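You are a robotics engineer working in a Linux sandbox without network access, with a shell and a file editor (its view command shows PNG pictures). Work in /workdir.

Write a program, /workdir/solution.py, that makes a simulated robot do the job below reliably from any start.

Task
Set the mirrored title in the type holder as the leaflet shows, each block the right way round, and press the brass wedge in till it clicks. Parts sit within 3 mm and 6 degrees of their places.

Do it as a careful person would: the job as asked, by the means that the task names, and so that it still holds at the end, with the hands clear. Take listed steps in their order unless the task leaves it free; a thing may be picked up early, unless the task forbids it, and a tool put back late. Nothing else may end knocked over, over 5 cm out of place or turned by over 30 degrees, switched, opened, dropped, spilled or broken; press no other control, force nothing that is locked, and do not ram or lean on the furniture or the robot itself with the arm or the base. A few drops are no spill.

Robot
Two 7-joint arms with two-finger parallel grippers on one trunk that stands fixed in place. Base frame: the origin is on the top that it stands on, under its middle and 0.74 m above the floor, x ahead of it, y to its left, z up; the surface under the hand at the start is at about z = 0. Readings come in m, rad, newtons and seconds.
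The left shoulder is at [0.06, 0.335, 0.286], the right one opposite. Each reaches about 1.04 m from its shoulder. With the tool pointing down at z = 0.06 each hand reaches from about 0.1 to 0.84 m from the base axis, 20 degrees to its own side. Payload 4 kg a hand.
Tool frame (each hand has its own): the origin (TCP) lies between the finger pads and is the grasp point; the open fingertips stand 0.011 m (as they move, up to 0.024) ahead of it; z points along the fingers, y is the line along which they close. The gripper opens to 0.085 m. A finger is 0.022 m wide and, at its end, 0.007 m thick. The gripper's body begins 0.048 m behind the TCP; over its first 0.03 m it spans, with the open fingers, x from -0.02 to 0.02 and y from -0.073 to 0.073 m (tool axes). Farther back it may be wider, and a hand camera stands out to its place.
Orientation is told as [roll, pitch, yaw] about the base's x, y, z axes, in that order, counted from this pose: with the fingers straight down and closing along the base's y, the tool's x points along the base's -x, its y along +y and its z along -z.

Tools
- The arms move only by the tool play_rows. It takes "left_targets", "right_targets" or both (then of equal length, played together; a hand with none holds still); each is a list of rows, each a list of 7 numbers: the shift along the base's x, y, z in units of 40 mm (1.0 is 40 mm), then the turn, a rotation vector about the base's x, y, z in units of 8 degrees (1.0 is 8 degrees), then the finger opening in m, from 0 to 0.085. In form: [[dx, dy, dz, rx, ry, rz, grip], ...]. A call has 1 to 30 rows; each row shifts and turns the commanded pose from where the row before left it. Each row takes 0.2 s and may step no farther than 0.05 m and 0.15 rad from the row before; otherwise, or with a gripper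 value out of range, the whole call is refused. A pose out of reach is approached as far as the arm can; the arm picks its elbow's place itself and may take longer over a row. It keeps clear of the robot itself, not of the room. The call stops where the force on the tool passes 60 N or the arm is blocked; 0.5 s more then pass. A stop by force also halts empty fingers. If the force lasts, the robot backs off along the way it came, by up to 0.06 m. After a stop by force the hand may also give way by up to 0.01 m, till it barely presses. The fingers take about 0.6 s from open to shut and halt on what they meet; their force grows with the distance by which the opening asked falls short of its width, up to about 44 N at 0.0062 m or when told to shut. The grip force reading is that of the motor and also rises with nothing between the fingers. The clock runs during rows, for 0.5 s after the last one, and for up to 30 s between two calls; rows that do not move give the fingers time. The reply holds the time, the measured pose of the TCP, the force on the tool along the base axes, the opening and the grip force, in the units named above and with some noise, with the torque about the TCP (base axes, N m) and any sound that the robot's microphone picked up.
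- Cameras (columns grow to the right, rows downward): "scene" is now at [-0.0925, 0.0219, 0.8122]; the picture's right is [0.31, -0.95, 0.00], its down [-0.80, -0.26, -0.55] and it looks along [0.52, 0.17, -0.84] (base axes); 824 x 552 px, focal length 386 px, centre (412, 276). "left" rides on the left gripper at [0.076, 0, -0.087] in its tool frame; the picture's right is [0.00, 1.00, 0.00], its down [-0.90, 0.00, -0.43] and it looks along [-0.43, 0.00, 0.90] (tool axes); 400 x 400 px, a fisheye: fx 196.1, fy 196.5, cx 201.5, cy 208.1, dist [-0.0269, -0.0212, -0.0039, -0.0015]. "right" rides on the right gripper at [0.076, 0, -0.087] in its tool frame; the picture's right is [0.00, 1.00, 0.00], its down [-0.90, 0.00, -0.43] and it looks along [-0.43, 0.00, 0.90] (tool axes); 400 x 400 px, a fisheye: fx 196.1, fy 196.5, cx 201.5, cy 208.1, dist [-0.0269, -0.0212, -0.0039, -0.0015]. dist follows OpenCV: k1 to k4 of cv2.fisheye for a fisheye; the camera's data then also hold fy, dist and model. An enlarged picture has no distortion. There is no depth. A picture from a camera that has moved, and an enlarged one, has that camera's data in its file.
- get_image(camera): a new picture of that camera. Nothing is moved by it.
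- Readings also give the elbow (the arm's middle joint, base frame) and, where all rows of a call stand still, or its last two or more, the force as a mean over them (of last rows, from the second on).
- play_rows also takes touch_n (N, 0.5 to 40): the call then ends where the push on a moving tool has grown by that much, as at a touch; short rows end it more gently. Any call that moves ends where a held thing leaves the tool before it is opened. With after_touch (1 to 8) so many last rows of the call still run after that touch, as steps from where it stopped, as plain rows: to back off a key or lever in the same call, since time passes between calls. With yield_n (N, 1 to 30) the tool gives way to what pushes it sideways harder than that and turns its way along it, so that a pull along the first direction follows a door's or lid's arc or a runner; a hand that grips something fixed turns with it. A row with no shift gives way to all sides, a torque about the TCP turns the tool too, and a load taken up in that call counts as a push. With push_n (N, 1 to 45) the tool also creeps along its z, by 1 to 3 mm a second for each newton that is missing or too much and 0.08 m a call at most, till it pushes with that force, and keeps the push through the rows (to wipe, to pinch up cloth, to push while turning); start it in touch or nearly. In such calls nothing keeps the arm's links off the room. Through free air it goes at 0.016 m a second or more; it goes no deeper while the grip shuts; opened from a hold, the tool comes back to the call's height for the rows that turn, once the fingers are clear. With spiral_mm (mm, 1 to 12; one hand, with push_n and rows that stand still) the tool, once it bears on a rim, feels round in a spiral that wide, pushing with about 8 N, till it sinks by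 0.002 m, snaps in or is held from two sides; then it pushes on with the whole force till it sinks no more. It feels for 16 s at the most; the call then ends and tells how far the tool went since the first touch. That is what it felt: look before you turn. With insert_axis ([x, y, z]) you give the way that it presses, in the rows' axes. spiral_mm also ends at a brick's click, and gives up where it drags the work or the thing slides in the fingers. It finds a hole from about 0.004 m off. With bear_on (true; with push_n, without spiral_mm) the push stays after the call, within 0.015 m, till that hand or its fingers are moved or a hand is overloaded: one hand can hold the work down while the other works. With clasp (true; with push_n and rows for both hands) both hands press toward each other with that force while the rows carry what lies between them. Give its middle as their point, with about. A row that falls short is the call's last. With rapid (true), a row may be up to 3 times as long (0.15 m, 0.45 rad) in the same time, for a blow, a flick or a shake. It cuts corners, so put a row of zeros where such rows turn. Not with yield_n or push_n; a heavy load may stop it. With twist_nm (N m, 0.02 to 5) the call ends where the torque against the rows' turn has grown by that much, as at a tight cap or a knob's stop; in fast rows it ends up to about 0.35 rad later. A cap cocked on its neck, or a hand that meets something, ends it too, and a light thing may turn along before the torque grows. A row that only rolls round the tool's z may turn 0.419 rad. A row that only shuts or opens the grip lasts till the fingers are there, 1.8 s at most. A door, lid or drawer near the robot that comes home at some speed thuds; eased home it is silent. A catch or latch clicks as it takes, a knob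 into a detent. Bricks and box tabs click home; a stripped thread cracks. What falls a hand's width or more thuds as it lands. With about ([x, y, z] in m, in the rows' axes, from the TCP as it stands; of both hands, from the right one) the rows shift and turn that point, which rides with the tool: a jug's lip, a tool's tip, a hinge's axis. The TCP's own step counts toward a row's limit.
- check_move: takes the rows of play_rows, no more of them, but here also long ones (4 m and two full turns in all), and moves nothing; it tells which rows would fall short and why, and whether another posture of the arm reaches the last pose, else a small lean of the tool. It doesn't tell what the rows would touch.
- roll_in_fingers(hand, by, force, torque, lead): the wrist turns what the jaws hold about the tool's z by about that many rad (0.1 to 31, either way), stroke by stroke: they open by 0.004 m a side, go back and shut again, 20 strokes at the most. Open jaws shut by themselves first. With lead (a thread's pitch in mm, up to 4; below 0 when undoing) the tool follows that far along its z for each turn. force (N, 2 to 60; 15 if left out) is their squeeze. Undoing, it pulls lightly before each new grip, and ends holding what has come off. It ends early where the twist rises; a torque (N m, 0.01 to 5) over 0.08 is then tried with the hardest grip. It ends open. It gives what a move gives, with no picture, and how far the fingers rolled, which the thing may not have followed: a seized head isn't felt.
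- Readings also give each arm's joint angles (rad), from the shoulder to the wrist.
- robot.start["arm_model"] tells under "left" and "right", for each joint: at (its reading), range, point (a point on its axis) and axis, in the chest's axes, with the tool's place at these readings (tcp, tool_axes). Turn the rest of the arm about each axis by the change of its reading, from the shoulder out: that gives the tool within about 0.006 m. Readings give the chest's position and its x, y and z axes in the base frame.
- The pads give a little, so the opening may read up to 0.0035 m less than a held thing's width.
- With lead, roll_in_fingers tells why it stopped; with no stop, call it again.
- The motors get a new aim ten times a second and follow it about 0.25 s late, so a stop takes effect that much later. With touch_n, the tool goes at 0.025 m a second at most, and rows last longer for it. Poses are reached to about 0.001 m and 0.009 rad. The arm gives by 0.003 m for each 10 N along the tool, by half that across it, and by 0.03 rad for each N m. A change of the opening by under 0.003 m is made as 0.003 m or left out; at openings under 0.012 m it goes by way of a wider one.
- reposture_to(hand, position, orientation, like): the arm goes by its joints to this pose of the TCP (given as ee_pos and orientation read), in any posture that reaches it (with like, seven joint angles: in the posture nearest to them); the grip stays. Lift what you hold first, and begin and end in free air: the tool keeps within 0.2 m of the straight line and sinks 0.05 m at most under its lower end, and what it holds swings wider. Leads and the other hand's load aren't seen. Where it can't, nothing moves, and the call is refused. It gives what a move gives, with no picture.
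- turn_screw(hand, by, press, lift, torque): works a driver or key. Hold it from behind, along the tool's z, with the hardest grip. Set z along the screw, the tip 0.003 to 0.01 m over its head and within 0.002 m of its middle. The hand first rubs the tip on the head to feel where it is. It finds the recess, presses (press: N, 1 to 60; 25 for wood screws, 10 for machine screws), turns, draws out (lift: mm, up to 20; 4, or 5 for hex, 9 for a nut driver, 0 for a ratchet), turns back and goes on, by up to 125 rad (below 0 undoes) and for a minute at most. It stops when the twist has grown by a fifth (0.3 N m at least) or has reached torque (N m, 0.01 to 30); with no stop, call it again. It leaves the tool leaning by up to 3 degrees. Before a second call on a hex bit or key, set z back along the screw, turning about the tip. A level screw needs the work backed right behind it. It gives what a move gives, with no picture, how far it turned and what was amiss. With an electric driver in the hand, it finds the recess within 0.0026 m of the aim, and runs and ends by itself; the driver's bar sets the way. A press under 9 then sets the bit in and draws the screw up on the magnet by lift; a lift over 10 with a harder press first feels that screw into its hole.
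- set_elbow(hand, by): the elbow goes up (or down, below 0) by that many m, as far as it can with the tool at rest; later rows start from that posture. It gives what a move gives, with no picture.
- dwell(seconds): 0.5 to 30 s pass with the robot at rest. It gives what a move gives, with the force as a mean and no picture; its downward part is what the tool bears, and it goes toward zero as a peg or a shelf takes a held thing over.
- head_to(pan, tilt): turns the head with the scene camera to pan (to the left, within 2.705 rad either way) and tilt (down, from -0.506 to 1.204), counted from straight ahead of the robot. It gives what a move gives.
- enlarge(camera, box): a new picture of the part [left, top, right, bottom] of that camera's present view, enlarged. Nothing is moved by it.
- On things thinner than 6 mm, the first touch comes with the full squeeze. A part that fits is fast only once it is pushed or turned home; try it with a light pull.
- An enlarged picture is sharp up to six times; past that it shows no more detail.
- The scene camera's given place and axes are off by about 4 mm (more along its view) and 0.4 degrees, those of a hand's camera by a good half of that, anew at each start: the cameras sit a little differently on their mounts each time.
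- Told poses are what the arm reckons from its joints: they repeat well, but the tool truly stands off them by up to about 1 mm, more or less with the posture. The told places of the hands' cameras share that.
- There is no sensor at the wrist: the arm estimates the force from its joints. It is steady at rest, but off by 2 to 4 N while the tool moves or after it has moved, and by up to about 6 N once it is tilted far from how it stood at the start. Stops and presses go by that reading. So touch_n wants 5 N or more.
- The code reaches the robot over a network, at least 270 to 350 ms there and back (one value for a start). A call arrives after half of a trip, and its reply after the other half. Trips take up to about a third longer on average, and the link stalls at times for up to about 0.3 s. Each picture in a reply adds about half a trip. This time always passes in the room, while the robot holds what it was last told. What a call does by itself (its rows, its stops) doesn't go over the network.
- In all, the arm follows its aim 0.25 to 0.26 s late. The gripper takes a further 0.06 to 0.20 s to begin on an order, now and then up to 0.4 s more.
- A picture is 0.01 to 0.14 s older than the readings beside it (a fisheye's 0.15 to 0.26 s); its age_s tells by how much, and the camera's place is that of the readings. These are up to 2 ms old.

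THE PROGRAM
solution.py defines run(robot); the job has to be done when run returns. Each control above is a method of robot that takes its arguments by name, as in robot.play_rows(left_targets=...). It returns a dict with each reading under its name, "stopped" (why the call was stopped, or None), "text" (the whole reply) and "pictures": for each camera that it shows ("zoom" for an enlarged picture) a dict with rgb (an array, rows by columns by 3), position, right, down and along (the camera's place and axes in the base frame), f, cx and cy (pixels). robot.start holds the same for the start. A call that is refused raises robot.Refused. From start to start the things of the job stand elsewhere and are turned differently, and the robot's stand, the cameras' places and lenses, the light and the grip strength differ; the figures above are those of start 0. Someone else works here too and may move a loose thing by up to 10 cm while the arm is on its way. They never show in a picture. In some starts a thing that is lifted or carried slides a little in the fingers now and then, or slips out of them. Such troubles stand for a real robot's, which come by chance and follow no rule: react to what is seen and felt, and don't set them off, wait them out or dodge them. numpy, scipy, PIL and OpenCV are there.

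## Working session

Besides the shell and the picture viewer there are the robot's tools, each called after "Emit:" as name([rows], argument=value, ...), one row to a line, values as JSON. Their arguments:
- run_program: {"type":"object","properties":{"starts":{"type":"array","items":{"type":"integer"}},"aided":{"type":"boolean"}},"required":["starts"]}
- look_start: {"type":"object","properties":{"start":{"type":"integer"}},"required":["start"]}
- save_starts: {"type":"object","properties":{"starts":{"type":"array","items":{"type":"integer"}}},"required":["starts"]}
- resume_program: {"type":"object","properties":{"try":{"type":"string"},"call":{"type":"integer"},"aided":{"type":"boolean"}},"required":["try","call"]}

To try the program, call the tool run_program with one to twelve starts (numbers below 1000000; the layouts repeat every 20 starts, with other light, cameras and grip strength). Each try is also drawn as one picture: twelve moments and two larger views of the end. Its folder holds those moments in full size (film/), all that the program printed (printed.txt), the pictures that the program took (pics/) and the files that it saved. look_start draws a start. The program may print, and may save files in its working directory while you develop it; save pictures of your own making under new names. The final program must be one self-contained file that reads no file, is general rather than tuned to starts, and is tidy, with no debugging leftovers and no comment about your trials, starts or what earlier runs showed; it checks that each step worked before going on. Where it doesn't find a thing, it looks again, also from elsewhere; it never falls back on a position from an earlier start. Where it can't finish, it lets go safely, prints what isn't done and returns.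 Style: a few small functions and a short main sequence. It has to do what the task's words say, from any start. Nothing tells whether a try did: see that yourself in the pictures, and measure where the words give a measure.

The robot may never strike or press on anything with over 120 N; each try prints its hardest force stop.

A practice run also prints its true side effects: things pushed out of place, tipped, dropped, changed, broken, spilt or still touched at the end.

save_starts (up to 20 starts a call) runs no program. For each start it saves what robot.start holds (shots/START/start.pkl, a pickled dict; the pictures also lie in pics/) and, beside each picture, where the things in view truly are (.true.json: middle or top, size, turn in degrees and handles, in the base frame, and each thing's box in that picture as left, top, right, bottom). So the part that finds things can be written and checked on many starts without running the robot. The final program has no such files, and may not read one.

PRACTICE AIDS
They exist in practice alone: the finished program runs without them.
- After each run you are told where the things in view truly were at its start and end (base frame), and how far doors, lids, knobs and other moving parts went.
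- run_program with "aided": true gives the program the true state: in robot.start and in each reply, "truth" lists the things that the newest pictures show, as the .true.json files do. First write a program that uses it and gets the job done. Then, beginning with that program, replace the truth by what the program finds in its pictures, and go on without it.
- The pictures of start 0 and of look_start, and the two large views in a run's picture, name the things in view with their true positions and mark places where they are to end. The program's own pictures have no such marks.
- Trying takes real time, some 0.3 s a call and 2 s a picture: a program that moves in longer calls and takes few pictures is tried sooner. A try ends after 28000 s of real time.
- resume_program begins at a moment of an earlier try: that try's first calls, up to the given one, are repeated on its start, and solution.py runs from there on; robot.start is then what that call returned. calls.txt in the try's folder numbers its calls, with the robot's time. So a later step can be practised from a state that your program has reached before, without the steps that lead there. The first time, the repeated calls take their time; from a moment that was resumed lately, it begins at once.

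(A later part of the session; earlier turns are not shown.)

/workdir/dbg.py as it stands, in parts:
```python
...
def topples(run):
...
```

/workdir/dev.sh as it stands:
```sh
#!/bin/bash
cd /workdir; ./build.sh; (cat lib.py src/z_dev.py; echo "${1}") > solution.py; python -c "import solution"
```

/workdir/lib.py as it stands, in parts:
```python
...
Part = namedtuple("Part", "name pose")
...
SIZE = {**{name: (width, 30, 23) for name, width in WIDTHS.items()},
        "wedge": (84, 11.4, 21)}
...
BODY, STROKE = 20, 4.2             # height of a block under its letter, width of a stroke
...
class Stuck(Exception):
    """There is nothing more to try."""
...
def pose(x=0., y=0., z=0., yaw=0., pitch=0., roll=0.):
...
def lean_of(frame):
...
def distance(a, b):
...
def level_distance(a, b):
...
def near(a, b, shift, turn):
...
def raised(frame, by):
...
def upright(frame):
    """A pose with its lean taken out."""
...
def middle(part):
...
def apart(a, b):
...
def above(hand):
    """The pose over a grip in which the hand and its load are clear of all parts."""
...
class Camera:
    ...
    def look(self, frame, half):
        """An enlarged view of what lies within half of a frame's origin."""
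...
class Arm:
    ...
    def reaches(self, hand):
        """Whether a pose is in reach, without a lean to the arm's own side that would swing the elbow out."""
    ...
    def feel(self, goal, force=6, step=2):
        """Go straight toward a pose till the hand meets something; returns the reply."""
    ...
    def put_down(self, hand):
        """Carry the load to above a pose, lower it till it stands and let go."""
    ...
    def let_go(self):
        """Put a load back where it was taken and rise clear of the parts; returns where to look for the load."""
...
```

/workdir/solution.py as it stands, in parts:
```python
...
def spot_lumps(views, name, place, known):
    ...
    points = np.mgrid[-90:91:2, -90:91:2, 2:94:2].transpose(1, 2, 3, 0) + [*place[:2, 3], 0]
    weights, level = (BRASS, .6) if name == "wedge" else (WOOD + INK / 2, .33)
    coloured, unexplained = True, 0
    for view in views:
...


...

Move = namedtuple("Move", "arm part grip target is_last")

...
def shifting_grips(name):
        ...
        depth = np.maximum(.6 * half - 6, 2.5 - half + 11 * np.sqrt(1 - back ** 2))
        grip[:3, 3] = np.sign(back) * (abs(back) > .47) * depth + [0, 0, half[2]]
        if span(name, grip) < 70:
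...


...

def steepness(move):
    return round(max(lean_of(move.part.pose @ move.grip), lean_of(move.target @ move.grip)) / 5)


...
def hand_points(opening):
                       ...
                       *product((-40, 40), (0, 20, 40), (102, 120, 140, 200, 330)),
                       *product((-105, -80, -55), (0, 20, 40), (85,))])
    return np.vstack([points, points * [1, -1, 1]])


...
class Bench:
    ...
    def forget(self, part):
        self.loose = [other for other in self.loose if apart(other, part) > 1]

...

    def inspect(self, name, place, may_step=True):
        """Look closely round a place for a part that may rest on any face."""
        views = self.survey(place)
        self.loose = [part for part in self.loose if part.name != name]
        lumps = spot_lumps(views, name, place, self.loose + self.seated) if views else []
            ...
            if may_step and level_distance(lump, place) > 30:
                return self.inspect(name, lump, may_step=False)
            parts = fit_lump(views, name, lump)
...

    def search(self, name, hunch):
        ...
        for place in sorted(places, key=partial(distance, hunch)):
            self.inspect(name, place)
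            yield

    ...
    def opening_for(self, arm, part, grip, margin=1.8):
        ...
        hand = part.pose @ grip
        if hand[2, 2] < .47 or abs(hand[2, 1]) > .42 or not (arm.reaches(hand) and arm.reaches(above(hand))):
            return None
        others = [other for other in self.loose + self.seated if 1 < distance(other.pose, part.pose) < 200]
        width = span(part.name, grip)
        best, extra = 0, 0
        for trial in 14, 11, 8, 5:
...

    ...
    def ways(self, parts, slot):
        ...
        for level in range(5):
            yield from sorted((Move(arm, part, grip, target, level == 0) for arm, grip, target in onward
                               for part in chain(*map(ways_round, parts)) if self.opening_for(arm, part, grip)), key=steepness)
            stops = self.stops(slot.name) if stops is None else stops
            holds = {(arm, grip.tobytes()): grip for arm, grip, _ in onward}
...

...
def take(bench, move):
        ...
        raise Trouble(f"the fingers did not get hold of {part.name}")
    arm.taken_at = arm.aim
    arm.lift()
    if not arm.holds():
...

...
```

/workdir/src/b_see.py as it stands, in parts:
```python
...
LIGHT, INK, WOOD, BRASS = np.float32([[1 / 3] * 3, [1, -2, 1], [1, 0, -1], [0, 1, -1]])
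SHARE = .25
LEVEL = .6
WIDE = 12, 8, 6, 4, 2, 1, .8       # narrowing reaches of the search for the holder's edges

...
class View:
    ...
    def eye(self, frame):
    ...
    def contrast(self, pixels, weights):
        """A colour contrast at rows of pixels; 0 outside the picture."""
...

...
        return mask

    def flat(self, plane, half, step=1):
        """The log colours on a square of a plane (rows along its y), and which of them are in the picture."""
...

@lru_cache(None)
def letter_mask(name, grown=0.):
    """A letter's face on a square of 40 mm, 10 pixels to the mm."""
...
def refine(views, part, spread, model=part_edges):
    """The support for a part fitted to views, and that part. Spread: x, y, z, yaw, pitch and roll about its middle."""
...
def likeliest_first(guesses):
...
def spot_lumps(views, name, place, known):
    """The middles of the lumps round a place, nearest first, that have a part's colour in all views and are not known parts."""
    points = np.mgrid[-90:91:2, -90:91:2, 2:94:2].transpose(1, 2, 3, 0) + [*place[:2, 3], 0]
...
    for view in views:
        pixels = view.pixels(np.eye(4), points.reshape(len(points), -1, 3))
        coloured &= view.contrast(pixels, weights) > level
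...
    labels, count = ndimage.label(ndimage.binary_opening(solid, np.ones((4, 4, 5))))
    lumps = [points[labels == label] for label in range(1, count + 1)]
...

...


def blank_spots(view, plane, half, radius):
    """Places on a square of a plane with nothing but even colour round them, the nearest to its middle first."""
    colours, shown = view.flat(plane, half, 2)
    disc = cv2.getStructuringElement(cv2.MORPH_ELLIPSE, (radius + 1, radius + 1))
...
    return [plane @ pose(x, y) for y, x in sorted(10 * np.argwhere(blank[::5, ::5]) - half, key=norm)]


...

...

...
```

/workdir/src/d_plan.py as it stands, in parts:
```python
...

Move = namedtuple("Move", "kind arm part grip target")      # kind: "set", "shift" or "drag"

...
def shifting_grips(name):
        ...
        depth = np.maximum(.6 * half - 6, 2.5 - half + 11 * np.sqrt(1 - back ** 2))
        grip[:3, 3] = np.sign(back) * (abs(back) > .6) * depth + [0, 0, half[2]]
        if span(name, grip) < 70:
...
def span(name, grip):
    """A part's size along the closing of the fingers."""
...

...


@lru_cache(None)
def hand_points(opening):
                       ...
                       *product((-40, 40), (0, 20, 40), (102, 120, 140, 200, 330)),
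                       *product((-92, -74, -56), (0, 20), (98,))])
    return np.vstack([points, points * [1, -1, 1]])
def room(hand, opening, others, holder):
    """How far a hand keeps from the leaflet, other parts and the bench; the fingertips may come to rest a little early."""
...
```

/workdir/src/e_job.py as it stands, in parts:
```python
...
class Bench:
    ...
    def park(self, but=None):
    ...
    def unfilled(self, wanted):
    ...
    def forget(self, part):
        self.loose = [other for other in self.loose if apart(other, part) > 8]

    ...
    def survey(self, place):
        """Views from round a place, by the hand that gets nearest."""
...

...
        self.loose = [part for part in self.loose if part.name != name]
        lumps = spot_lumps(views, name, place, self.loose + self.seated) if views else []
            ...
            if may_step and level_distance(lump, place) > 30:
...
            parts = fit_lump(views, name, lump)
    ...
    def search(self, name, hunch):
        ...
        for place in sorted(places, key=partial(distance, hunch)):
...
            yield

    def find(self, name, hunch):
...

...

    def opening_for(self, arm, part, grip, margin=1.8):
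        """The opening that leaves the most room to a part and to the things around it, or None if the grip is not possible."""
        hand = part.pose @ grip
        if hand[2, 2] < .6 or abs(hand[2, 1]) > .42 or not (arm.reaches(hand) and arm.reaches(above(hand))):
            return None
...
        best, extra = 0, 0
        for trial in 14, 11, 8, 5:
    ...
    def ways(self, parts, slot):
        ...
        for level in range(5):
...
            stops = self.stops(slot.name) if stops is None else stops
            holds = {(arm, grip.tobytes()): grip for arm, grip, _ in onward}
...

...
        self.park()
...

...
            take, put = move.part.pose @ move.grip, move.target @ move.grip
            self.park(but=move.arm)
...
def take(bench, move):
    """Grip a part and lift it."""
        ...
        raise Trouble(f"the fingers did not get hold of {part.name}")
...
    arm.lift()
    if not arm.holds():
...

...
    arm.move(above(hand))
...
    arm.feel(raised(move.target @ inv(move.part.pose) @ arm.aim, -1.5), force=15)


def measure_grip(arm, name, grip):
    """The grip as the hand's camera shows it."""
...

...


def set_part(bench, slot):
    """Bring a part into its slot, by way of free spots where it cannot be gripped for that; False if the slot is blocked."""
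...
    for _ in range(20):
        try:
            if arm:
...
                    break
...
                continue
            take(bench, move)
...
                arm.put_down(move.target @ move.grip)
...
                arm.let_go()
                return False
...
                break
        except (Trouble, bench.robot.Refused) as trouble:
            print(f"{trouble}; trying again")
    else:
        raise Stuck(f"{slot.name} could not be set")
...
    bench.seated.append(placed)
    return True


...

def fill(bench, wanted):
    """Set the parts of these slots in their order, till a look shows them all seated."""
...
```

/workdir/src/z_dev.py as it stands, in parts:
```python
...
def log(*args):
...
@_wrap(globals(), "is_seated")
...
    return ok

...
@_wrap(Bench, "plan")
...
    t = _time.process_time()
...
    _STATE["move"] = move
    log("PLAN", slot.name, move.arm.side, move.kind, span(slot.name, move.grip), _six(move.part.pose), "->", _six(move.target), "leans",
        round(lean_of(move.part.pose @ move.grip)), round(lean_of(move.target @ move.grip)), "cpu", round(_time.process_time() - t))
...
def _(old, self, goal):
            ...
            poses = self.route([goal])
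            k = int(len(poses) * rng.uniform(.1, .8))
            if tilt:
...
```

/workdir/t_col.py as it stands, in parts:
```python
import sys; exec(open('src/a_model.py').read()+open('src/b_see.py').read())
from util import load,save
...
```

```bash
cd /workdir && python - <<'E'
b=open('src/b_see.py').read()
b=b.replace('''    def flat(self''','''    def covered(self, parts, margin):
        """Which pixels these parts cover when they are grown by a margin."""
        mask = np.zeros(self.rgb.shape[:2], np.uint8)
        for part in parts:
            corners = np.array([*product((-.5, .5), repeat=3)]) * np.add(SIZE[part.name], 2 * margin)
            cv2.fillConvexPoly(mask, cv2.convexHull(np.int32(self.pixels(middle(part), corners))), 1)
        return mask

    def flat(self''')
i=b.index('    coloured, unexplained = True, 0'); j=b.index('    solid = (coloured')
b=b[:i]+'''    coloured, explained = True, 0
    for view in views:
        pixels = view.pixels(np.eye(4), points.reshape(len(points), -1, 3))
        coloured &= view.contrast(pixels, weights) > level
        explained += cv2.remap(view.covered(known, 1.5), np.float32(pixels), None, cv2.INTER_NEAREST)
    solid = (coloured & ((explained < 2) | (name == "wedge"))).reshape(points.shape[:3])
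'''+b[b.index('    labels, count = ndimage'):]
b=b.replace('''(BRASS, .6) if name == "wedge" else (WOOD + INK / 2, .33)''','''(BRASS, LEVEL) if name == "wedge" else (WOOD + INK / 2, .33)''').replace("SHARE = .25\n","SHARE = .25\nLEVEL = .6\n")
i=b.index('def blank_spots')
b=b[:i]+'''def uneven(colours):
    """Where a picture of log colours shows an edge."""
    return cv2.morphologyEx(cv2.blur(colours, (2, 2)), cv2.MORPH_GRADIENT, np.ones((3, 3))).max(2) > .1


def blank_spots(view, plane, half, radius):
    """Places on a square of a plane with nothing but even colour round them, the nearest to its middle first."""
    colours, shown = view.flat(plane, half, 2)
    disc = cv2.getStructuringElement(cv2.MORPH_ELLIPSE, (radius + 1, radius + 1))
    blank = cv2.erode(np.uint8(shown & ~uneven(colours)), disc, borderValue=0)
    return [plane @ pose(x, y) for y, x in sorted(10 * np.argwhere(blank[::5, ::5]) - half, key=norm)]


def way_out(view, part):
    """Where a part can be slid to, over the least clutter, to have room round it."""
    clutter = uneven(np.log(view.rgb + 8)) & (view.covered([part], 4) == 0)

    def cost(shift):
        way = [Part(part.name, pose(*step) @ part.pose) for step in np.linspace(0 * shift, shift, 12)]
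        return (clutter * (3 * view.covered(way, 0) + view.covered(way[-1:], 14))).sum() + norm(shift)

    shifts = (length * pose(yaw=yaw)[:3, 0] for yaw in range(0, 360, 15) for length in (25, 50, 75, 100))
    return pose(*min(shifts, key=cost)) @ part.pose
'''
open('src/b_see.py','w').write(b)

d=open('src/d_plan.py').read()
d=d.replace('"arm part grip target is_last")','"kind arm part grip target")      # kind: "set", "shift" or "drag"')
d=d.replace("(abs(back) > .47)","(abs(back) > .6)")
i=d.index('def steepness'); j=d.index('@lru_cache(None)\ndef hand_points')
d=d[:i]+'''def awkwardness(move):
    """Grows with the hand's lean; the worst is to squeeze a block's letter."""
    on_letter = move.part.name != "wedge" and abs(move.grip[2, 1]) > .5
    return on_letter, round(max(lean_of(move.part.pose @ move.grip), lean_of(move.target @ move.grip)) / 5)


'''+d[j:]
d=d.replace("product((-105, -80, -55), (0, 20, 40), (85,))","product((-92, -74, -56), (0, 20), (98,))")
open('src/d_plan.py','w').write(d)

e=open('src/e_job.py').read()
e=e.replace("if hand[2, 2] < .47 or","if hand[2, 2] < .6 or")
e=e.replace('''    def inspect(self, name, place, may_step=True):
        """Look closely round a place for a part that may rest on any face."""
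        views = self.survey(place)
''','''    def inspect(self, views, name, place, may_step=True):
        """Search a survey of a place for a part that may rest on any face."""
''').replace("return self.inspect(name, lump, may_step=False)","return self.inspect(self.survey(lump), name, lump, may_step=False)")
e=e.replace("            self.inspect(name, place)\n","            self.inspect(self.survey(place), name, place)\n")
e=e.replace('''        others = [other for other in self.loose + self.seated if 1 < distance(other.pose, part.pose) < 200]
        width = span(part.name, grip)
''','''        width, others = span(part.name, grip), self.neighbours(part)
''')
e=e.replace('''    def opening_for(self''','''    def neighbours(self, part):
        return [other for other in self.loose + self.seated if 1 < distance(other.pose, part.pose) < 200]

    def opening_for(self''')
e=e.replace('''            yield from sorted((Move(arm, part, grip, target, level == 0) for arm, grip, target in onward
                               for part in chain(*map(ways_round, parts)) if self.opening_for(arm, part, grip)), key=steepness)
''','''            yield from sorted((Move("shift" if level else "set", arm, part, grip, target) for arm, grip, target in onward
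                               for part in chain(*map(ways_round, parts)) if self.opening_for(arm, part, grip)), key=awkwardness)
''')
i=e.index('    def plan('); j=e.index('            take, put = ')
e=e[:i]+'''    def drags(self, part):
        """The moves that draw a hemmed-in part clear with the shut fingers on its top."""
        self.park()
        target = way_out(self.head.look(part.pose, 160), part)
        top = raised(upright(middle(part)), abs(part.pose[2, :3]) @ SIZE[part.name] / 2)
        hands = [top @ pose(yaw=yaw) for yaw in range(0, 360, 30)]
        for hand in likeliest_first((room(hand, 0, self.neighbours(part), self.holder), hand) for hand in hands):
            yield from (Move("drag", arm, part, inv(part.pose) @ hand, target) for arm in self.arms if arm.reaches(hand))

    def plan(self, parts, slot):
        """The next move toward bringing one of these parts into a slot."""
        for move in chain(self.ways(parts, slot) if len(self.failed_grips) < 3 else (), self.drags(parts[0])):
'''+e[j:]
e=e.replace('''    arm.taken_at = arm.aim
''','''    arm.taken_at, bench.failed_grips = arm.aim, []
''')
e=e.replace('''def measure_grip(''','''def drag(bench, move):
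    arm, hand = move.arm, move.part.pose @ move.grip
    arm.opening, bench.failed_grips = 0, []
    arm.move(above(hand))
    arm.move(raised(hand, 12))
    arm.feel(raised(hand, -10))
    arm.feel(raised(move.target @ inv(hand @ inv(move.grip)) @ arm.aim, -1.5), force=15)


def measure_grip(''').replace("inv(hand @ inv(move.grip))","inv(move.part.pose)")
i=e.index('def is_seated'); j=e.index('def fill(')
e=e[:i]+'''def is_seated(views, part):
    """Whether most views show a part where it is meant to be."""
    fits = [refine([view], part, (2, 2, 2, 3, 1, 1), face_edges) for view in views]
    return len(views) < 2 * sum(score > .5 and level_distance(seen.pose, part.pose) < 2.5 and near(seen.pose, part.pose, 4.5, 5)
                                for score, seen in fits)


def set_part(bench, slot):
    """Bring a part into its slot, by way of free spots where it cannot be gripped for that; False if the slot is blocked."""
    placed = Part(slot.name, bench.holder @ slot.pose)
    arm, hunch = None, bench.arms[1].home      # the left arm hides the bench there from the head
    for _ in range(20):
        try:
            if arm:
                hunch = arm.let_go()
                views = bench.survey(hunch)
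                if is_seated(views, placed):
                    break
                bench.inspect(views, slot.name, hunch)
            move = bench.plan(bench.find(slot.name, hunch), slot)
            arm = move.arm
            if move.kind == "drag":
                drag(bench, move)
                continue
            take(bench, move)
            if move.kind == "shift":
                arm.put_down(move.target @ move.grip)
            elif not insert(arm, bench.holder, slot, move.grip):
                arm.let_go()
                return False
            elif is_seated([arm.camera.look(raised(placed.pose, BODY), 55)], placed):
                break
        except (Trouble, bench.robot.Refused) as trouble:
            print(f"{trouble}; trying again")
    else:
        raise Stuck(f"{slot.name} could not be set")
    bench.forget(placed)
    bench.seated.append(placed)
    return True


def all_seated(bench, wanted):
    """Look over the holder; what does not show in its slot no longer counts as seated."""
    views = bench.survey(bench.holder)
    bench.seated = [part for part in bench.seated if is_seated(views, part)]
    return not bench.unfilled(wanted)


'''+e[j:]
e=e.replace("if apart(other, part) > 1]","if apart(other, part) > 8]")
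open('src/e_job.py','w').write(e)

z=open('src/z_dev.py').read()
z=z.replace('''def _(old, view, part):
    ok = old(view, part)
    score, seen = _STATE["fit"]
    log("   seated", part.name, ok, round(score, 2), _six(inv(part.pose) @ seen.pose))
''','''def _(old, views, part):
    ok = old(views, part)
    log("   seated", part.name, ok, [(round(float(x[5]), 2), _six(inv(part.pose) @ x[6])[:4]) for x in _LOG[len(_LOG) - len(views):]])
''')
z=z.replace("def _(old, self, slot, parts):","def _(old, self, parts, slot):").replace("move = old(self, slot, parts)","move = old(self, parts, slot)")
z=z.replace('''slot.name, move.part.name, move.arm.side, "last" * move.is_last,''','''slot.name, move.arm.side, move.kind, span(slot.name, move.grip),''')
z=z.replace("rng.uniform(.25, 1)","rng.uniform(.1, .8)")
open('src/z_dev.py','w').write(z)
E
./build.sh; cat > t17.py <<'E'
from dbg import *
import multiprocessing as mp
cv2.setNumThreads(1)
def job(a):
    r,i=a; t=topples(r)[i]
    x=[x for x in t['truth'] if 'wedge' in x['name']]
    if not x: return None
    ce=np.array(x[0]['centre'])*1000
    if norm(ce[:2]-t['place'][:2,3])>65: return None
    s=f"{r} {i} off {norm(ce[:2]-t['place'][:2,3]):.0f}"
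    for lev in (.45,.5,.55,.6):
        lib.LEVEL=lev
        s+=f" | {[np.round(l[:3,3]-ce).astype(int).tolist() for l in spot_lumps(t['views'],'wedge',t['place'],[])]}"
    return s
if __name__=='__main__':
    jobs=[(r,i) for r in ('014_start4','014_start7','014_start14','014_start19','019_start15','019_start3','019_start9') for i,t in enumerate(topples(r)) if t['name']=='wedge' or r[2]=='4' and i<3]
    for s in mp.Pool().map(job,jobs,1):
        if s: print(s)
E
OMP_NUM_THREADS=1 python t17.py
```

```text
014_start7 0 off 20 | [[-1, 1, 1]] | [[-1, 1, 1]] | [[-2, 1, 1]] | [[-2, 2, 1]]
014_start7 2 off 51 | [[1, 0, 1]] | [[2, -1, 1]] | [[2, -1, 1]] | [[3, -3, 1]]
014_start14 0 off 17 | [[0, 0, -1]] | [[0, 0, -1]] | [[1, 0, 0]] | [[0, 0, 0]]
014_start14 1 off 28 | [[0, 0, -1]] | [[0, 0, -1]] | [[0, 0, -1]] | [[0, 0, -1]]
014_start19 0 off 16 | [[2, 0, 1]] | [[2, 0, 1]] | [[2, 0, 1]] | [[2, 1, 1]]
014_start19 2 off 34 | [[-1, 1, 1]] | [[-1, 1, 1]] | [[-1, 1, 1]] | [[-3, 2, 1]]
019_start15 16 off 42 | [[-1, 0, 6]] | [[-2, 0, 6]] | [[-2, 1, 7]] | [[-3, 1, 7]]
019_start15 17 off 3 | [[21, 1, 7], [-31, 1, 6]] | [[23, 1, 8]] | [[25, 1, 8]] | [[28, 1, 7]]
019_start15 18 off 48 | [[-1, 1, 6]] | [[-1, 1, 6]] | [[-2, 0, 6]] | [[-3, 1, 6]]
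019_start15 19 off 3 | [[22, 1, 7], [-33, 1, 5]] | [[24, 1, 7]] | [[25, 1, 7]] | [[29, 1, 7]]
019_start15 21 off 62 | [[23, 2, 3]] | [[26, 2, 2]] | [[28, 2, 2]] | [[31, 2, 2]]
019_start15 22 off 31 | [[-21, 1, 7]] | [[-23, 1, 7]] | [[-25, 1, 7]] | [[-28, 1, 7]]
019_start15 25 off 32 | [[-21, 1, 7]] | [[-23, 1, 7]] | [[-25, 1, 7]] | [[-28, 1, 7]]
019_start3 3 off 41 | [[-6, 5, 5]] | [[-6, 6, 5]] | [[-4, 3, 4]] | [[-1, 0, 4]]
019_start3 4 off 1 | [[0, 1, 6]] | [[-1, 2, 7]] | [[-2, 3, 7]] | [[-3, 4, 7]]
019_start9 5 off 61 | [[18, -17, 2]] | [[18, -17, 4]] | [[19, -18, 5]] | [[19, -19, 7]]
019_start9 6 off 27 | [[3, -2, -2]] | [[3, -2, -2]] | [[4, -3, -2]] | [[4, -4, -2]]
019_start9 7 off 43 | [[5, 4, 7]] | [[6, 5, 7]] | [[7, 6, 7]] | [[8, 8, 7]]
019_start9 8 off 12 | [[1, 1, 7]] | [[2, 1, 6]] | [[2, 1, 6]] | [[2, 2, 6]]
```

```bash
cd /workdir; ls; wc -l src/*.py; cat build.sh dev.sh lg.sh
```

```text
base.py
build.sh
dbg.py
dev.sh
explore2.py
explore3.py
glyph0.py
glyph1.py
keep_v1.py
lg.sh
lib.py
meas.py
meas2.py
pics
runs
sheet.py
shots
solution.py
src
src_v1
start0
t1.py
t10.py
t11.py
t12.py
t13.py
t14.py
t15.py
t16.py
t17.py
t2.py
t3.py
t4.py
t5.py
t6.py
t7.py
t8.py
t9.py
t_col.py
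topple_data.py
util.py
v
  156 src/a_model.py
  362 src/b_see.py
  208 src/c_arm.py
   60 src/d_plan.py
  342 src/e_job.py
  152 src/z_dev.py
 1280 total
#!/bin/bash
cd /workdir; cat src/[a-e]_*.py > lib.py
#!/bin/bash
cd /workdir; ./build.sh; (cat lib.py src/z_dev.py; echo "${1}") > solution.py; python -c "import solution"
#!/bin/bash
# condensed log of a run
grep -v "seated.*True\|feel 6\|grip \|calibrate\|hover\|feel 8.*None" /workdir/runs/$1/log.txt | sed 's/np.float64//; s/; the commanded.*//' | awk -v a=${2:-0} -v b=${3:-99999} '$1>=a && $1<=b' | cut -c1-190
```

```bash
cd /workdir; cat src/a_model.py src/b_see.py
```

```text
"""Set the mirrored title in the type holder and lock it with the brass wedge.

Lengths are in mm and angles in degrees; poses are 4 x 4 matrices. A part's frame has its origin
in the middle of its foot, x along its width and y toward the top of its letter. The holder's frame
lies on the bench under its middle, x along the rows toward the wedge, y toward the leaflet.
"""
from collections import namedtuple
from contextlib import suppress
from functools import lru_cache, partial
from itertools import chain, islice, product

import cv2
import numpy as np
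from numpy.linalg import inv, norm
from scipy import ndimage
from scipy.spatial.transform import Rotation

# ---------------------------------------------------------------- the things of the job

Part = namedtuple("Part", "name pose")


def arc(x, y, rx, ry, first, last):
    angles = np.radians(np.linspace(first, last, 30))
    return list(zip(x + rx * np.cos(angles), y + ry * np.sin(angles)))


# The middle lines of the raised, mirrored letters.
STROKES = {
    "Y": [[(-7.7, 10.9), (0, -1.1), (7.7, 10.9)], [(0, -1.1), (0, -10.9)]],
    "B": [[(7.2, .65), *arc(.3, 5.8, 6.05, 5.1, 270, 90), (7.2, 10.9), (7.2, -10.9),
           *arc(-.7, -5.1, 6.5, 5.8, 270, 90), (7.2, .65)]],
    "A": [[(-8.7, -10.9), (0, 10.9), (8.7, -10.9)], [(-6, -4.6), (6, -4.6)]],
    "heart": [[(0, -3.1), *arc(3.55, 2.85, 1.6, 1.6, -45, 150), (0, 0),
               *arc(-3.55, 2.85, 1.6, 1.6, 30, 225), (0, -3.1)]],
    "L": [[(5.2, 10.9), (5.2, -10.9), (-5.2, -10.9)]],
    "R": [[(6.7, -.9), *arc(-.2, 5, 5.8, 5.9, 270, 90), (6.7, 10.9), (6.7, -10.9)], [(.6, -.9), (-6.7, -10.9)]],
    "I": [[(0, 10.9), (0, -10.9)]],
    "G": [[*arc(0, 0, 8.2, 10.9, 132, -172), (-1.4, -1.5)]],
}
WIDTHS = {"Y": 23, "B": 22, "A": 25, "heart": 17, "L": 18, "R": 21, "I": 12, "G": 24}
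SIZE = {**{name: (width, 30, 23) for name, width in WIDTHS.items()},
        "wedge": (84, 11.4, 21)}
EITHER_WAY = ("I", "wedge")        # these look the same after half a turn
BODY, STROKE = 20, 4.2             # height of a block under its letter, width of a stroke
FLOOR, RAIL = 8, 18                # heights of the holder's channels and rails
LEFT_WALL, WEDGE_AT = -52.7, 46.1  # along the holder's x
PLATE = 160, 116, 2 * RAIL         # a box round the holder's origin that holds all of it
LEAFLET_AT = 175                   # the bench is free up to here along the holder's y

# The title as the leaflet shows it from above: the rows' y, and their blocks from left to right.
TITLE = ((27.45, ("Y", "B", "A", "B")), (-27.45, ("heart", "L", "R", "I", "G")))


class Trouble(Exception):
    """A step did not work out."""


class Stuck(Exception):
    """There is nothing more to try."""


# ---------------------------------------------------------------- geometry

def pose(x=0., y=0., z=0., yaw=0., pitch=0., roll=0.):
    result = np.eye(4)
    result[:3, :3] = Rotation.from_euler("xyz", [roll, pitch, yaw], degrees=True).as_matrix()
    result[:3, 3] = x, y, z
    return result


def apply(frame, points):
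    return np.asarray(points) @ frame[:3, :3].T + frame[:3, 3]


def yaw_of(frame):
    return np.degrees(np.arctan2(frame[1, 0], frame[0, 0]))


def lean_of(frame):
    return np.degrees(np.arccos(np.clip(frame[2, 2], -1, 1)))


def turn_between(a, b):
    """The rotation vector, in base axes, that takes pose a to pose b."""
    return Rotation.from_matrix(b[:3, :3] @ a[:3, :3].T).as_rotvec(degrees=True)


def distance(a, b):
    return norm(a[:3, 3] - b[:3, 3])


def level_distance(a, b):
    return norm(a[:2, 3] - b[:2, 3])


def near(a, b, shift, turn):
    return distance(a, b) < shift and norm(turn_between(a, b)) < turn


def raised(frame, by):
    return pose(z=by) @ frame


def blend(a, b, share):
    """The pose that lies this share of the way from a to b."""
    result = a + share * (b - a)
    result[:3, :3] = Rotation.from_rotvec(share * turn_between(a, b), degrees=True).as_matrix() @ a[:3, :3]
    return result


def upright(frame):
    """A pose with its lean taken out."""
    yaw = np.arctan2(frame[1, 0] - frame[0, 1], frame[0, 0] + frame[1, 1])
    return pose(*frame[:3, 3], np.degrees(yaw))


def unit(vectors):
    return vectors / norm(vectors, axis=-1, keepdims=True)


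# The ways in which a part can rest, upright first.
FACES = pose(), pose(roll=90), pose(roll=-90), pose(pitch=90), pose(pitch=-90), pose(roll=180)


def middle(part):
    return part.pose @ pose(z=SIZE[part.name][2] / 2)


def around(name, centre):
    """A part with its middle at a pose."""
    return Part(name, centre @ pose(z=-SIZE[name][2] / 2))


def resting(name, spot, face):
    return around(name, raised(spot, abs(face[2, :3]) @ SIZE[name] / 2) @ face)


def apart(a, b):
    return distance(middle(a), middle(b))


def gaps(centre, size, points):
    """How far points lie from a box."""
    return norm(np.maximum(abs(apply(inv(centre), points)) - np.array(size) / 2, 0), axis=-1)


def slots():
    """The places of the blocks and of the wedge in the holder's frame, in the leaflet's order."""
    for y, row in TITLE:
        x = LEFT_WALL
        for name in row:
            yield Part(name, pose(x + WIDTHS[name] / 2, y, FLOOR))
            x += WIDTHS[name]
    yield Part("wedge", pose(WEDGE_AT, 0, FLOOR, 90))


# ---------------------------------------------------------------- seeing

# Colour contrasts, as weights of log red, green and blue.
LIGHT, INK, WOOD, BRASS = np.float32([[1 / 3] * 3, [1, -2, 1], [1, 0, -1], [0, 1, -1]])
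SHARE = .25
LEVEL = .6
WIDE = 12, 8, 6, 4, 2, 1, .8       # narrowing reaches of the search for the holder's edges


def camera_pose(picture):
    result = np.eye(4)
    result[:3, :3] = np.transpose([picture["right"], picture["down"], picture["along"]])
    result[:3, 3] = 1000 * np.asarray(picture["position"])
    return result


class View:
    """A picture without distortion; fix corrects the told pose of its camera."""

    def __init__(self, picture, fix=np.eye(4)):
        self.pose = camera_pose(picture) @ fix
        self.focal, self.centre = picture["f"], np.array([picture["cx"], picture["cy"]])
        self.rgb = cv2.GaussianBlur(np.float32(picture["rgb"]), (0, 0), .7)

    def eye(self, frame):
        return (inv(frame) @ self.pose)[:3, 3]

    def pixels(self, frame, points):
        seen = apply(inv(self.pose) @ frame, points)
        return self.centre + self.focal * seen[..., :2] / np.maximum(seen[..., 2:], 1)

    def shows(self, pixels):
        return ((pixels > 2) & (pixels < np.array(self.rgb.shape[1::-1]) - 3)).all(-1)

    def colours(self, pixels):
        return cv2.remap(self.rgb, np.float32(pixels), None, cv2.INTER_LINEAR, borderMode=cv2.BORDER_REPLICATE)

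    def contrast(self, pixels, weights):
        """A colour contrast at rows of pixels; 0 outside the picture."""
        return self.shows(pixels) * (np.log(self.colours(pixels) + 8) @ weights)

    def covered(self, parts, margin):
        """Which pixels these parts cover when they are grown by a margin."""
        mask = np.zeros(self.rgb.shape[:2], np.uint8)
        for part in parts:
            corners = np.array([*product((-.5, .5), repeat=3)]) * np.add(SIZE[part.name], 2 * margin)
            cv2.fillConvexPoly(mask, cv2.convexHull(np.int32(self.pixels(middle(part), corners))), 1)
        return mask

    def flat(self, plane, half, step=1):
        """The log colours on a square of a plane (rows along its y), and which of them are in the picture."""
        x, y = np.meshgrid(*[np.arange(-half, half + step / 2, step / 2)] * 2)
        pixels = self.pixels(plane, np.dstack([x, y, 0 * x]))
        colours = cv2.GaussianBlur(self.colours(pixels), (3, 3), 0)[::2, ::2]
        return np.log(colours + 8), self.shows(pixels)[::2, ::2]


@lru_cache(None)
def letter_mask(name, grown=0.):
    """A letter's face on a square of 40 mm, 10 pixels to the mm."""
    canvas = np.ones((401, 401), np.uint8)
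    cv2.polylines(canvas, [np.int32(np.round(200 + 10 * np.array(line))) for line in STROKES[name]], False, 0)
    return cv2.distanceTransform(canvas, cv2.DIST_L2, 0) <= 10 * (STROKE / 2 + grown)


@lru_cache(None)
def letter_outline(name):
    """Points round a letter and their outward normals."""
    contours = cv2.findContours(np.uint8(letter_mask(name)), cv2.RETR_LIST, cv2.CHAIN_APPROX_NONE)[0]
    x, y = np.vstack([contour[::10, 0] for contour in contours]).T
    slope_y, slope_x = np.gradient(cv2.GaussianBlur(np.float32(letter_mask(name)), (0, 0), 3))
    normals = -np.c_[slope_x[y, x], slope_y[y, x]]
    return (np.c_[x, y] - 200) / 10, unit(normals)


@lru_cache(None)
def hull(name):
    """Points on the edges of a part's body, the edges' directions, and the normals of the two faces at each."""
    width, length, height = SIZE[name]
    side = [(4, 0), (length / 2, 6.4), (length / 2, height)] if name == "wedge" else [(length / 2, 0), (length / 2, BODY)]
    ring = np.array([(0, y, z) for y, z in side] + [(0, -y, z) for y, z in side[::-1]])
    runs, x = np.roll(ring, -1, axis=0) - ring, np.array([1, 0, 0])
    normals = unit(np.cross(runs, x))
    lines = [(ring[i] - width / 2 * x, width * x, normals[i - 1], normals[i]) for i in range(len(ring))]
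    lines += [(ring[i] + width / 2 * end, runs[i], end, normals[i]) for i in range(len(ring)) for end in (-x, x)]
    return np.stack([(start + share * run, unit(run), *faces) for start, run, *faces in lines
                     for share in np.linspace(.1, .9, int(4 + norm(run) / 2.5))], axis=1)


def rectangle(half_x, half_y, corner):
    """Points round a rectangle and their outward normals."""
    xs, ys = (np.linspace(corner - half, half - corner, 30) for half in (half_x, half_y))
    samples = [(x, side * half_y, 0, side) for side in (-1, 1) for x in xs]
    samples += [(side * half_x, y, side, 0) for side in (-1, 1) for y in ys]
    return np.hsplit(np.array(samples), 2)


# The edges of a model are those that show from eye, a point in the model's frame. Each sample of one
# holds a point, the edge's direction, a direction across it, and a contrast that falls that way.

def level_edges(points, normals, z, contrast):
    outward = np.c_[normals, 0 * normals[:, 0]]
    return np.stack([np.c_[points, z + outward[:, 2]], np.cross(outward, [0, 0, 1]), outward, 0 * outward + contrast], 1)


def facing(points, normals, eye):
    return ((eye[:2] - points) * normals).sum(1)


def body_edges(name, eye):
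    """A body's outline, and the creases round the face that is most in view."""
    points, along, *faces = hull(name)
    shown = np.array([(unit(eye - points) * normals).sum(1) for normals in faces])
    creased = (shown.min(0) > .15) & (shown.max(0) > shown.max() - .2) & ((faces[0] * faces[1]).sum(1) < .5)
    contrast = np.where(creased[:, None], LIGHT, BRASS + LIGHT * SHARE if name == "wedge" else WOOD)
    outward = np.where((shown[0] < shown[1])[:, None], *faces)
    return np.stack([points, along, outward, contrast], 1)[creased | (shown.prod(0) < 0)]


def face_edges(name, eye):
    """The edges of a block's letter, or of the wedge's top."""
    height = SIZE[name][2]
    if name == "wedge":
        samples = body_edges(name, eye)
        return samples[samples[:, 0, 2] == height]
    outline = letter_outline(name)
    return level_edges(*outline, np.where(facing(*outline, eye) > 0, BODY, height), INK)


def part_edges(name, eye):
    if name == "wedge" or unit(eye)[2] < .6:
        return body_edges(name, eye)
    return np.vstack([body_edges(name, eye), face_edges(name, eye)])


def held_edges(name, eye):
    """A part's edges without the ends of a block, which the pads cover."""
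    samples = part_edges(name, eye)
    return samples[abs(samples[:, 0, 1]) < 14.5]


def middle_rail_edges(first, last, eye):
    points = np.array([(x, y) for x in np.arange(first, last, 2) for y in (-10.5, 10.5)])
    normals = np.sign(points) * [0, 1]
    return level_edges(points, normals, RAIL, LIGHT)[facing(points, normals, eye) > -.4 * eye[2]]


def holder_edges(eye):
    """The outline of the holder's plate and the upper edges of its rails' bevels."""
    plate, (rim, outward) = rectangle(79.8, 57.8, 6), rectangle(54.4, 44.45, 4)
    overhang = facing(*plate, eye)
    return np.vstack([level_edges(*plate, 6.9, -LIGHT)[(overhang < 0) & (overhang * abs(plate[1][:, 1]) > -.35 * eye[2])],
                      level_edges(rim, -outward, RAIL, LIGHT)[facing(rim, -outward, eye) > -.4 * eye[2]],
                      middle_rail_edges(-50, 37, eye)])


def trace_edges(view, edges, frame, reach):
    """Look for each edge sample within reach of where frame puts it.

    Returns the samples, their normals in the picture, the pixels found, and which of them are real edges.
    """
    points, direction, outward, contrast = edges(view.eye(frame)).transpose(1, 0, 2)
    at = view.pixels(frame, points)
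    along = unit(view.pixels(frame, points + .1 * direction) - at)
    across = along[:, ::-1] * [1, -1]
    across *= np.sign(((view.pixels(frame, points + .1 * outward) - at) * across).sum(1, keepdims=True))
    span = np.ceil(max(2, reach * view.focal / distance(frame, view.pose))) + 1
    steps = np.arange(-span, span + .1, .25)
    lines = at[:, None] + steps[:, None] * across[:, None]
    profile = np.mean([view.colours(lines + shift * along[:, None]) for shift in (-2, -1, 0, 1, 2)], axis=0)
    before, after = profile[:, :-8], profile[:, 8:]
    fall = (np.log((before + 8) / (after + 8)) * contrast[:, None]).sum(2)
    best = (np.maximum(fall, 0) * norm(before - after, axis=2)).argmax(1)
    real = (fall[np.arange(len(best)), best] > .07) & (best > 0) & (best < fall.shape[1] - 1) & view.shows(at)
    return points, across, at + steps[best + 4, None] * across, real


def support(view, edges, frame):
    """The share of the model's edges that the picture shows where frame puts them."""
    points, across, found, real = trace_edges(view, edges, frame, .8)
    slack = max(1, .35 * view.focal / distance(frame, view.pose))
    return np.mean(real & (abs(((view.pixels(frame, points) - found) * across).sum(1)) < slack))


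def fit(views, edges, frames, spread, reaches):
    """The parameters, about 0 within spread, for which frames(parameters) lays the edges on the views."""
    spread = np.array(spread, float)
    values = np.zeros(len(spread))
    for reach in reaches:
        traces = [trace_edges(view, edges, frame, reach) for view, frame in zip(views, frames(values))]

        def misses(trial):
            return np.concatenate([((view.pixels(frame, points) - found) * across).sum(1)[real] for view, frame,
                                   (points, across, found, real) in zip(views, frames(trial * spread), traces)])

        scaled = values / spread
        slopes = np.transpose([(misses(scaled + step) - misses(scaled)) / .01 for step in .01 * np.eye(len(spread))])
        for _ in range(8):
            miss = misses(scaled)
            typical = max(.4, reach / 2, 1.5 * np.median(abs(miss))) if len(miss) else 1
            weighted = slopes.T / (1 + (miss / typical) ** 2) / (3 * typical) ** 2
            scaled -= np.linalg.solve(weighted @ slopes + np.eye(len(spread)), weighted @ miss + scaled)
        values = scaled * spread
    return values


def refine(views, part, spread, model=part_edges):
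    """The support for a part fitted to views, and that part. Spread: x, y, z, yaw, pitch and roll about its middle."""
    edges, pivot = partial(model, part.name), upright(middle(part))

    def frames(values):
        return [pivot @ pose(*values) @ inv(pivot) @ part.pose] * len(views)

    wide = part.name == "wedge" and model is part_edges or len(views) > 1
    fitted = frames(fit(views, edges, frames, spread, (12, 8, 4) * wide + (2.5, 1.5, 1, .6)))[0]
    return np.mean([support(view, edges, fitted) for view in views]), Part(part.name, fitted)


def turned(image, yaw):
    middle = (len(image) - 1) / 2
    return cv2.warpAffine(image, cv2.getRotationMatrix2D((middle, middle), -yaw, 1), image.shape)


def likeliest_first(guesses):
    return [guess for _, guess in sorted(guesses, key=lambda pair: -pair[0])]


@lru_cache(None)
def template(name, yaw):
    """Rewards colour on a letter, or on the wedge, and punishes it close around; 1 pixel to the mm."""
    if name == "wedge":
        x, y = abs(np.mgrid[-55:56, -55:56][::-1])
        core, rest = (x < 41) & (y < 6), (x < 53) & (y < 18) & ((x > 46) | (y > 12))
        return turned(np.float32(core / core.sum() - rest / rest.sum()), yaw)
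    x, y = abs(np.mgrid[-200:201, -200:201][::-1]) / 10
    core, rest = letter_mask(name, -.7), (x < WIDTHS[name] / 2) & (y < 15) & ~letter_mask(name, 1.5)
    kernel = cv2.blur(np.float32(100 * (core / core.sum() - 1.5 * rest / rest.sum())), (10, 10))
    return turned(kernel, yaw)[::10, ::10].copy()


def spot_parts(view, plane, half):
    """Rough guesses at the parts that the patches of ink or brass over a square of a plane belong to."""
    for names, height, contrast, level, reach in ((WIDTHS, 21, INK, .24, 8), (["wedge"], 11, BRASS, .6, 30)):
        colours, shown = view.flat(plane @ pose(z=height), half + 45)
        colour = np.float32(shown * np.clip(1.2 * (colours @ contrast / level - 1) + .5, 0, 1))
        _, _, stats, middles = cv2.connectedComponentsWithStats(np.uint8(colour > .5))
        for area, middle in zip(stats[1:, cv2.CC_STAT_AREA], middles[1:]):
            if area < 40 or max(abs(middle - half - 45)) > half:
                continue
            guesses = []
            for name in names:
                patch = cv2.getRectSubPix(colour, (len(template(name, 0)) + 2 * reach,) * 2, tuple(middle))
                for yaws in [range(0, 180, 5)] if name in EITHER_WAY else [range(0, 180, 10), range(180, 360, 10)]:
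                    scores = np.array([cv2.matchTemplate(patch, template(name, yaw), cv2.TM_CCORR) for yaw in yaws])
                    turn, row, column = np.unravel_index(scores.argmax(), scores.shape)
                    x, y = middle + (column, row) - reach - half - 45
                    guesses.append((scores.max(), Part(name, plane @ pose(x, y, 0, yaws[turn]))))
            yield from likeliest_first(guess for guess in guesses if guess[0] > .35)[:3]


def find_parts(view, plane, half, expected=()):
    """The upright parts on a square of a plane whose edges bear them out."""
    fits = [refine([view], guess, (4, 4, 4, 8, .1, .1)) for guess in (*spot_parts(view, plane, half), *expected)]
    found = []
    for part in likeliest_first(fit for fit in fits if fit[0] > .7):
        if all(apart(part, other) > 10 for other in found):
            found.append(part)
    return found


def spot_lumps(views, name, place, known):
    """The middles of the lumps round a place, nearest first, that have a part's colour in all views and are not known parts."""
    points = np.mgrid[-90:91:2, -90:91:2, 2:94:2].transpose(1, 2, 3, 0) + [*place[:2, 3], 0]
    weights, level = (BRASS, LEVEL) if name == "wedge" else (WOOD + INK / 2, .33)
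    coloured, explained = True, 0
    for view in views:
        pixels = view.pixels(np.eye(4), points.reshape(len(points), -1, 3))
        coloured &= view.contrast(pixels, weights) > level
        explained += cv2.remap(view.covered(known, 1.5), np.float32(pixels), None, cv2.INTER_NEAREST)
    solid = (coloured & ((explained < 2) | (name == "wedge"))).reshape(points.shape[:3])
    labels, count = ndimage.label(ndimage.binary_opening(solid, np.ones((4, 4, 5))))
    lumps = [points[labels == label] for label in range(1, count + 1)]
    return sorted((pose(*lump.mean(0)) for lump in lumps if len(lump) > 300), key=partial(distance, place))[:3]


def inked(views, part):
    """From -1 to 1, how well the views bear out ink where a block's letter should show."""
    points = np.array([(*point, BODY + 2) for line in STROKES.get(part.name, ()) for point in line])
    shares = [np.mean(view.contrast(view.pixels(part.pose, [points * [.9, .9, 1]]), INK) > .2)
              for view in views if len(points) and view.eye(part.pose)[2] > BODY]
    return 2 * np.mean(shares) - 1 if shares else 0


def fit_lump(views, name, lump):
    """The ways in which a part of this name, resting on any face, explains a lump; the likeliest first."""
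    guesses = [around(name, lump @ pose(yaw=yaw) @ face) for yaw in range(0, 360, 24) for face in FACES]
    fits = [refine(views, guess, (5, 5, 8, 15, 12, 12)) for guess in guesses]
    return likeliest_first((score + .2 * inked(views, part), part) for score, part in fits if score > .55)


def spot_holders(view):
    """Rough poses of dark, even plates of the holder's size on the bench, the likeliest first; either end may be +x."""
    plane, half, step = pose(350, 100), 450, 3
    colours, shown = view.flat(raised(plane, 12), half, step)
    light = colours @ LIGHT
    x, y = abs(np.mgrid[-120:121:step, -120:121:step][::-1])
    plate, margin = (x < 79) & (y < 57), (x < 96) & (y < 74) & ((x > 83) | (y > 61))
    kernels = (turned(np.float32(margin / margin.sum() - plate / plate.sum()), yaw) for yaw in range(0, 180, 3))
    scores = np.array([cv2.filter2D(light, -1, kernel - kernel.mean()) for kernel in kernels])
    best = scores.max(0) * cv2.erode(np.uint8(shown), np.ones((41, 41)))
    guesses = []
    for row, column in np.argwhere((best > .2) & (best == cv2.dilate(best, np.ones((21, 21))))):
        guess = plane @ pose(step * column - half, step * row - half, 0, 3 * scores[:, row, column].argmax())
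        unevenness = np.std(view.flat(raised(guess, 12), 45, step)[0] @ LIGHT)
        guesses.append((best[row, column] - 2 * unevenness, guess))
    return likeliest_first(guesses)[:3]


def fit_holder(view, guess):
    """The holder's pose near a rough guess, or None."""
    holder = guess @ pose(*fit([view], holder_edges, lambda values: [guess @ pose(*values)], (10, 10, 8, 3, .3, .3), WIDE))
    ends = [holder, holder @ pose(yaw=180)]
    joined = [support(view, lambda eye: middle_rail_edges(-52, -41, eye), end) for end in ends]
    holder = ends[np.argmax(joined)]
    return holder if max(joined) > min(joined) + .25 and support(view, holder_edges, holder) > .45 else None


def calibrate(views, holder, spread):
    """The holder's pose, free within spread, and the correction of a camera's mount that fit its views of it."""
    def frames(values):
        return [view.pose @ inv(view.pose @ pose(*values[6:])) @ holder @ pose(*values[:6]) for view in views]

    values = fit(views, holder_edges, frames, (*spread, 5, 5, 8, .4, .4, .4), WIDE)
    if np.mean([support(view, holder_edges, frame) for view, frame in zip(views, frames(values))]) < .45:
        raise Trouble("the holder does not show clearly")
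    return holder @ pose(*values[:6]), pose(*values[6:])


def uneven(colours):
    """Where a picture of log colours shows an edge."""
    return cv2.morphologyEx(cv2.blur(colours, (2, 2)), cv2.MORPH_GRADIENT, np.ones((3, 3))).max(2) > .1


def blank_spots(view, plane, half, radius):
    """Places on a square of a plane with nothing but even colour round them, the nearest to its middle first."""
    colours, shown = view.flat(plane, half, 2)
    disc = cv2.getStructuringElement(cv2.MORPH_ELLIPSE, (radius + 1, radius + 1))
    blank = cv2.erode(np.uint8(shown & ~uneven(colours)), disc, borderValue=0)
    return [plane @ pose(x, y) for y, x in sorted(10 * np.argwhere(blank[::5, ::5]) - half, key=norm)]


def way_out(view, part):
    """Where a part can be slid to, over the least clutter, to have room round it."""
    clutter = uneven(np.log(view.rgb + 8)) & (view.covered([part], 4) == 0)

    def cost(shift):
        way = [Part(part.name, pose(*step) @ part.pose) for step in np.linspace(0 * shift, shift, 12)]
        return (clutter * (3 * view.covered(way, 0) + view.covered(way[-1:], 14))).sum() + norm(shift)

    shifts = (length * pose(yaw=yaw)[:3, 0] for yaw in range(0, 360, 15) for length in (25, 50, 75, 100))
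    return pose(*min(shifts, key=cost)) @ part.pose
```

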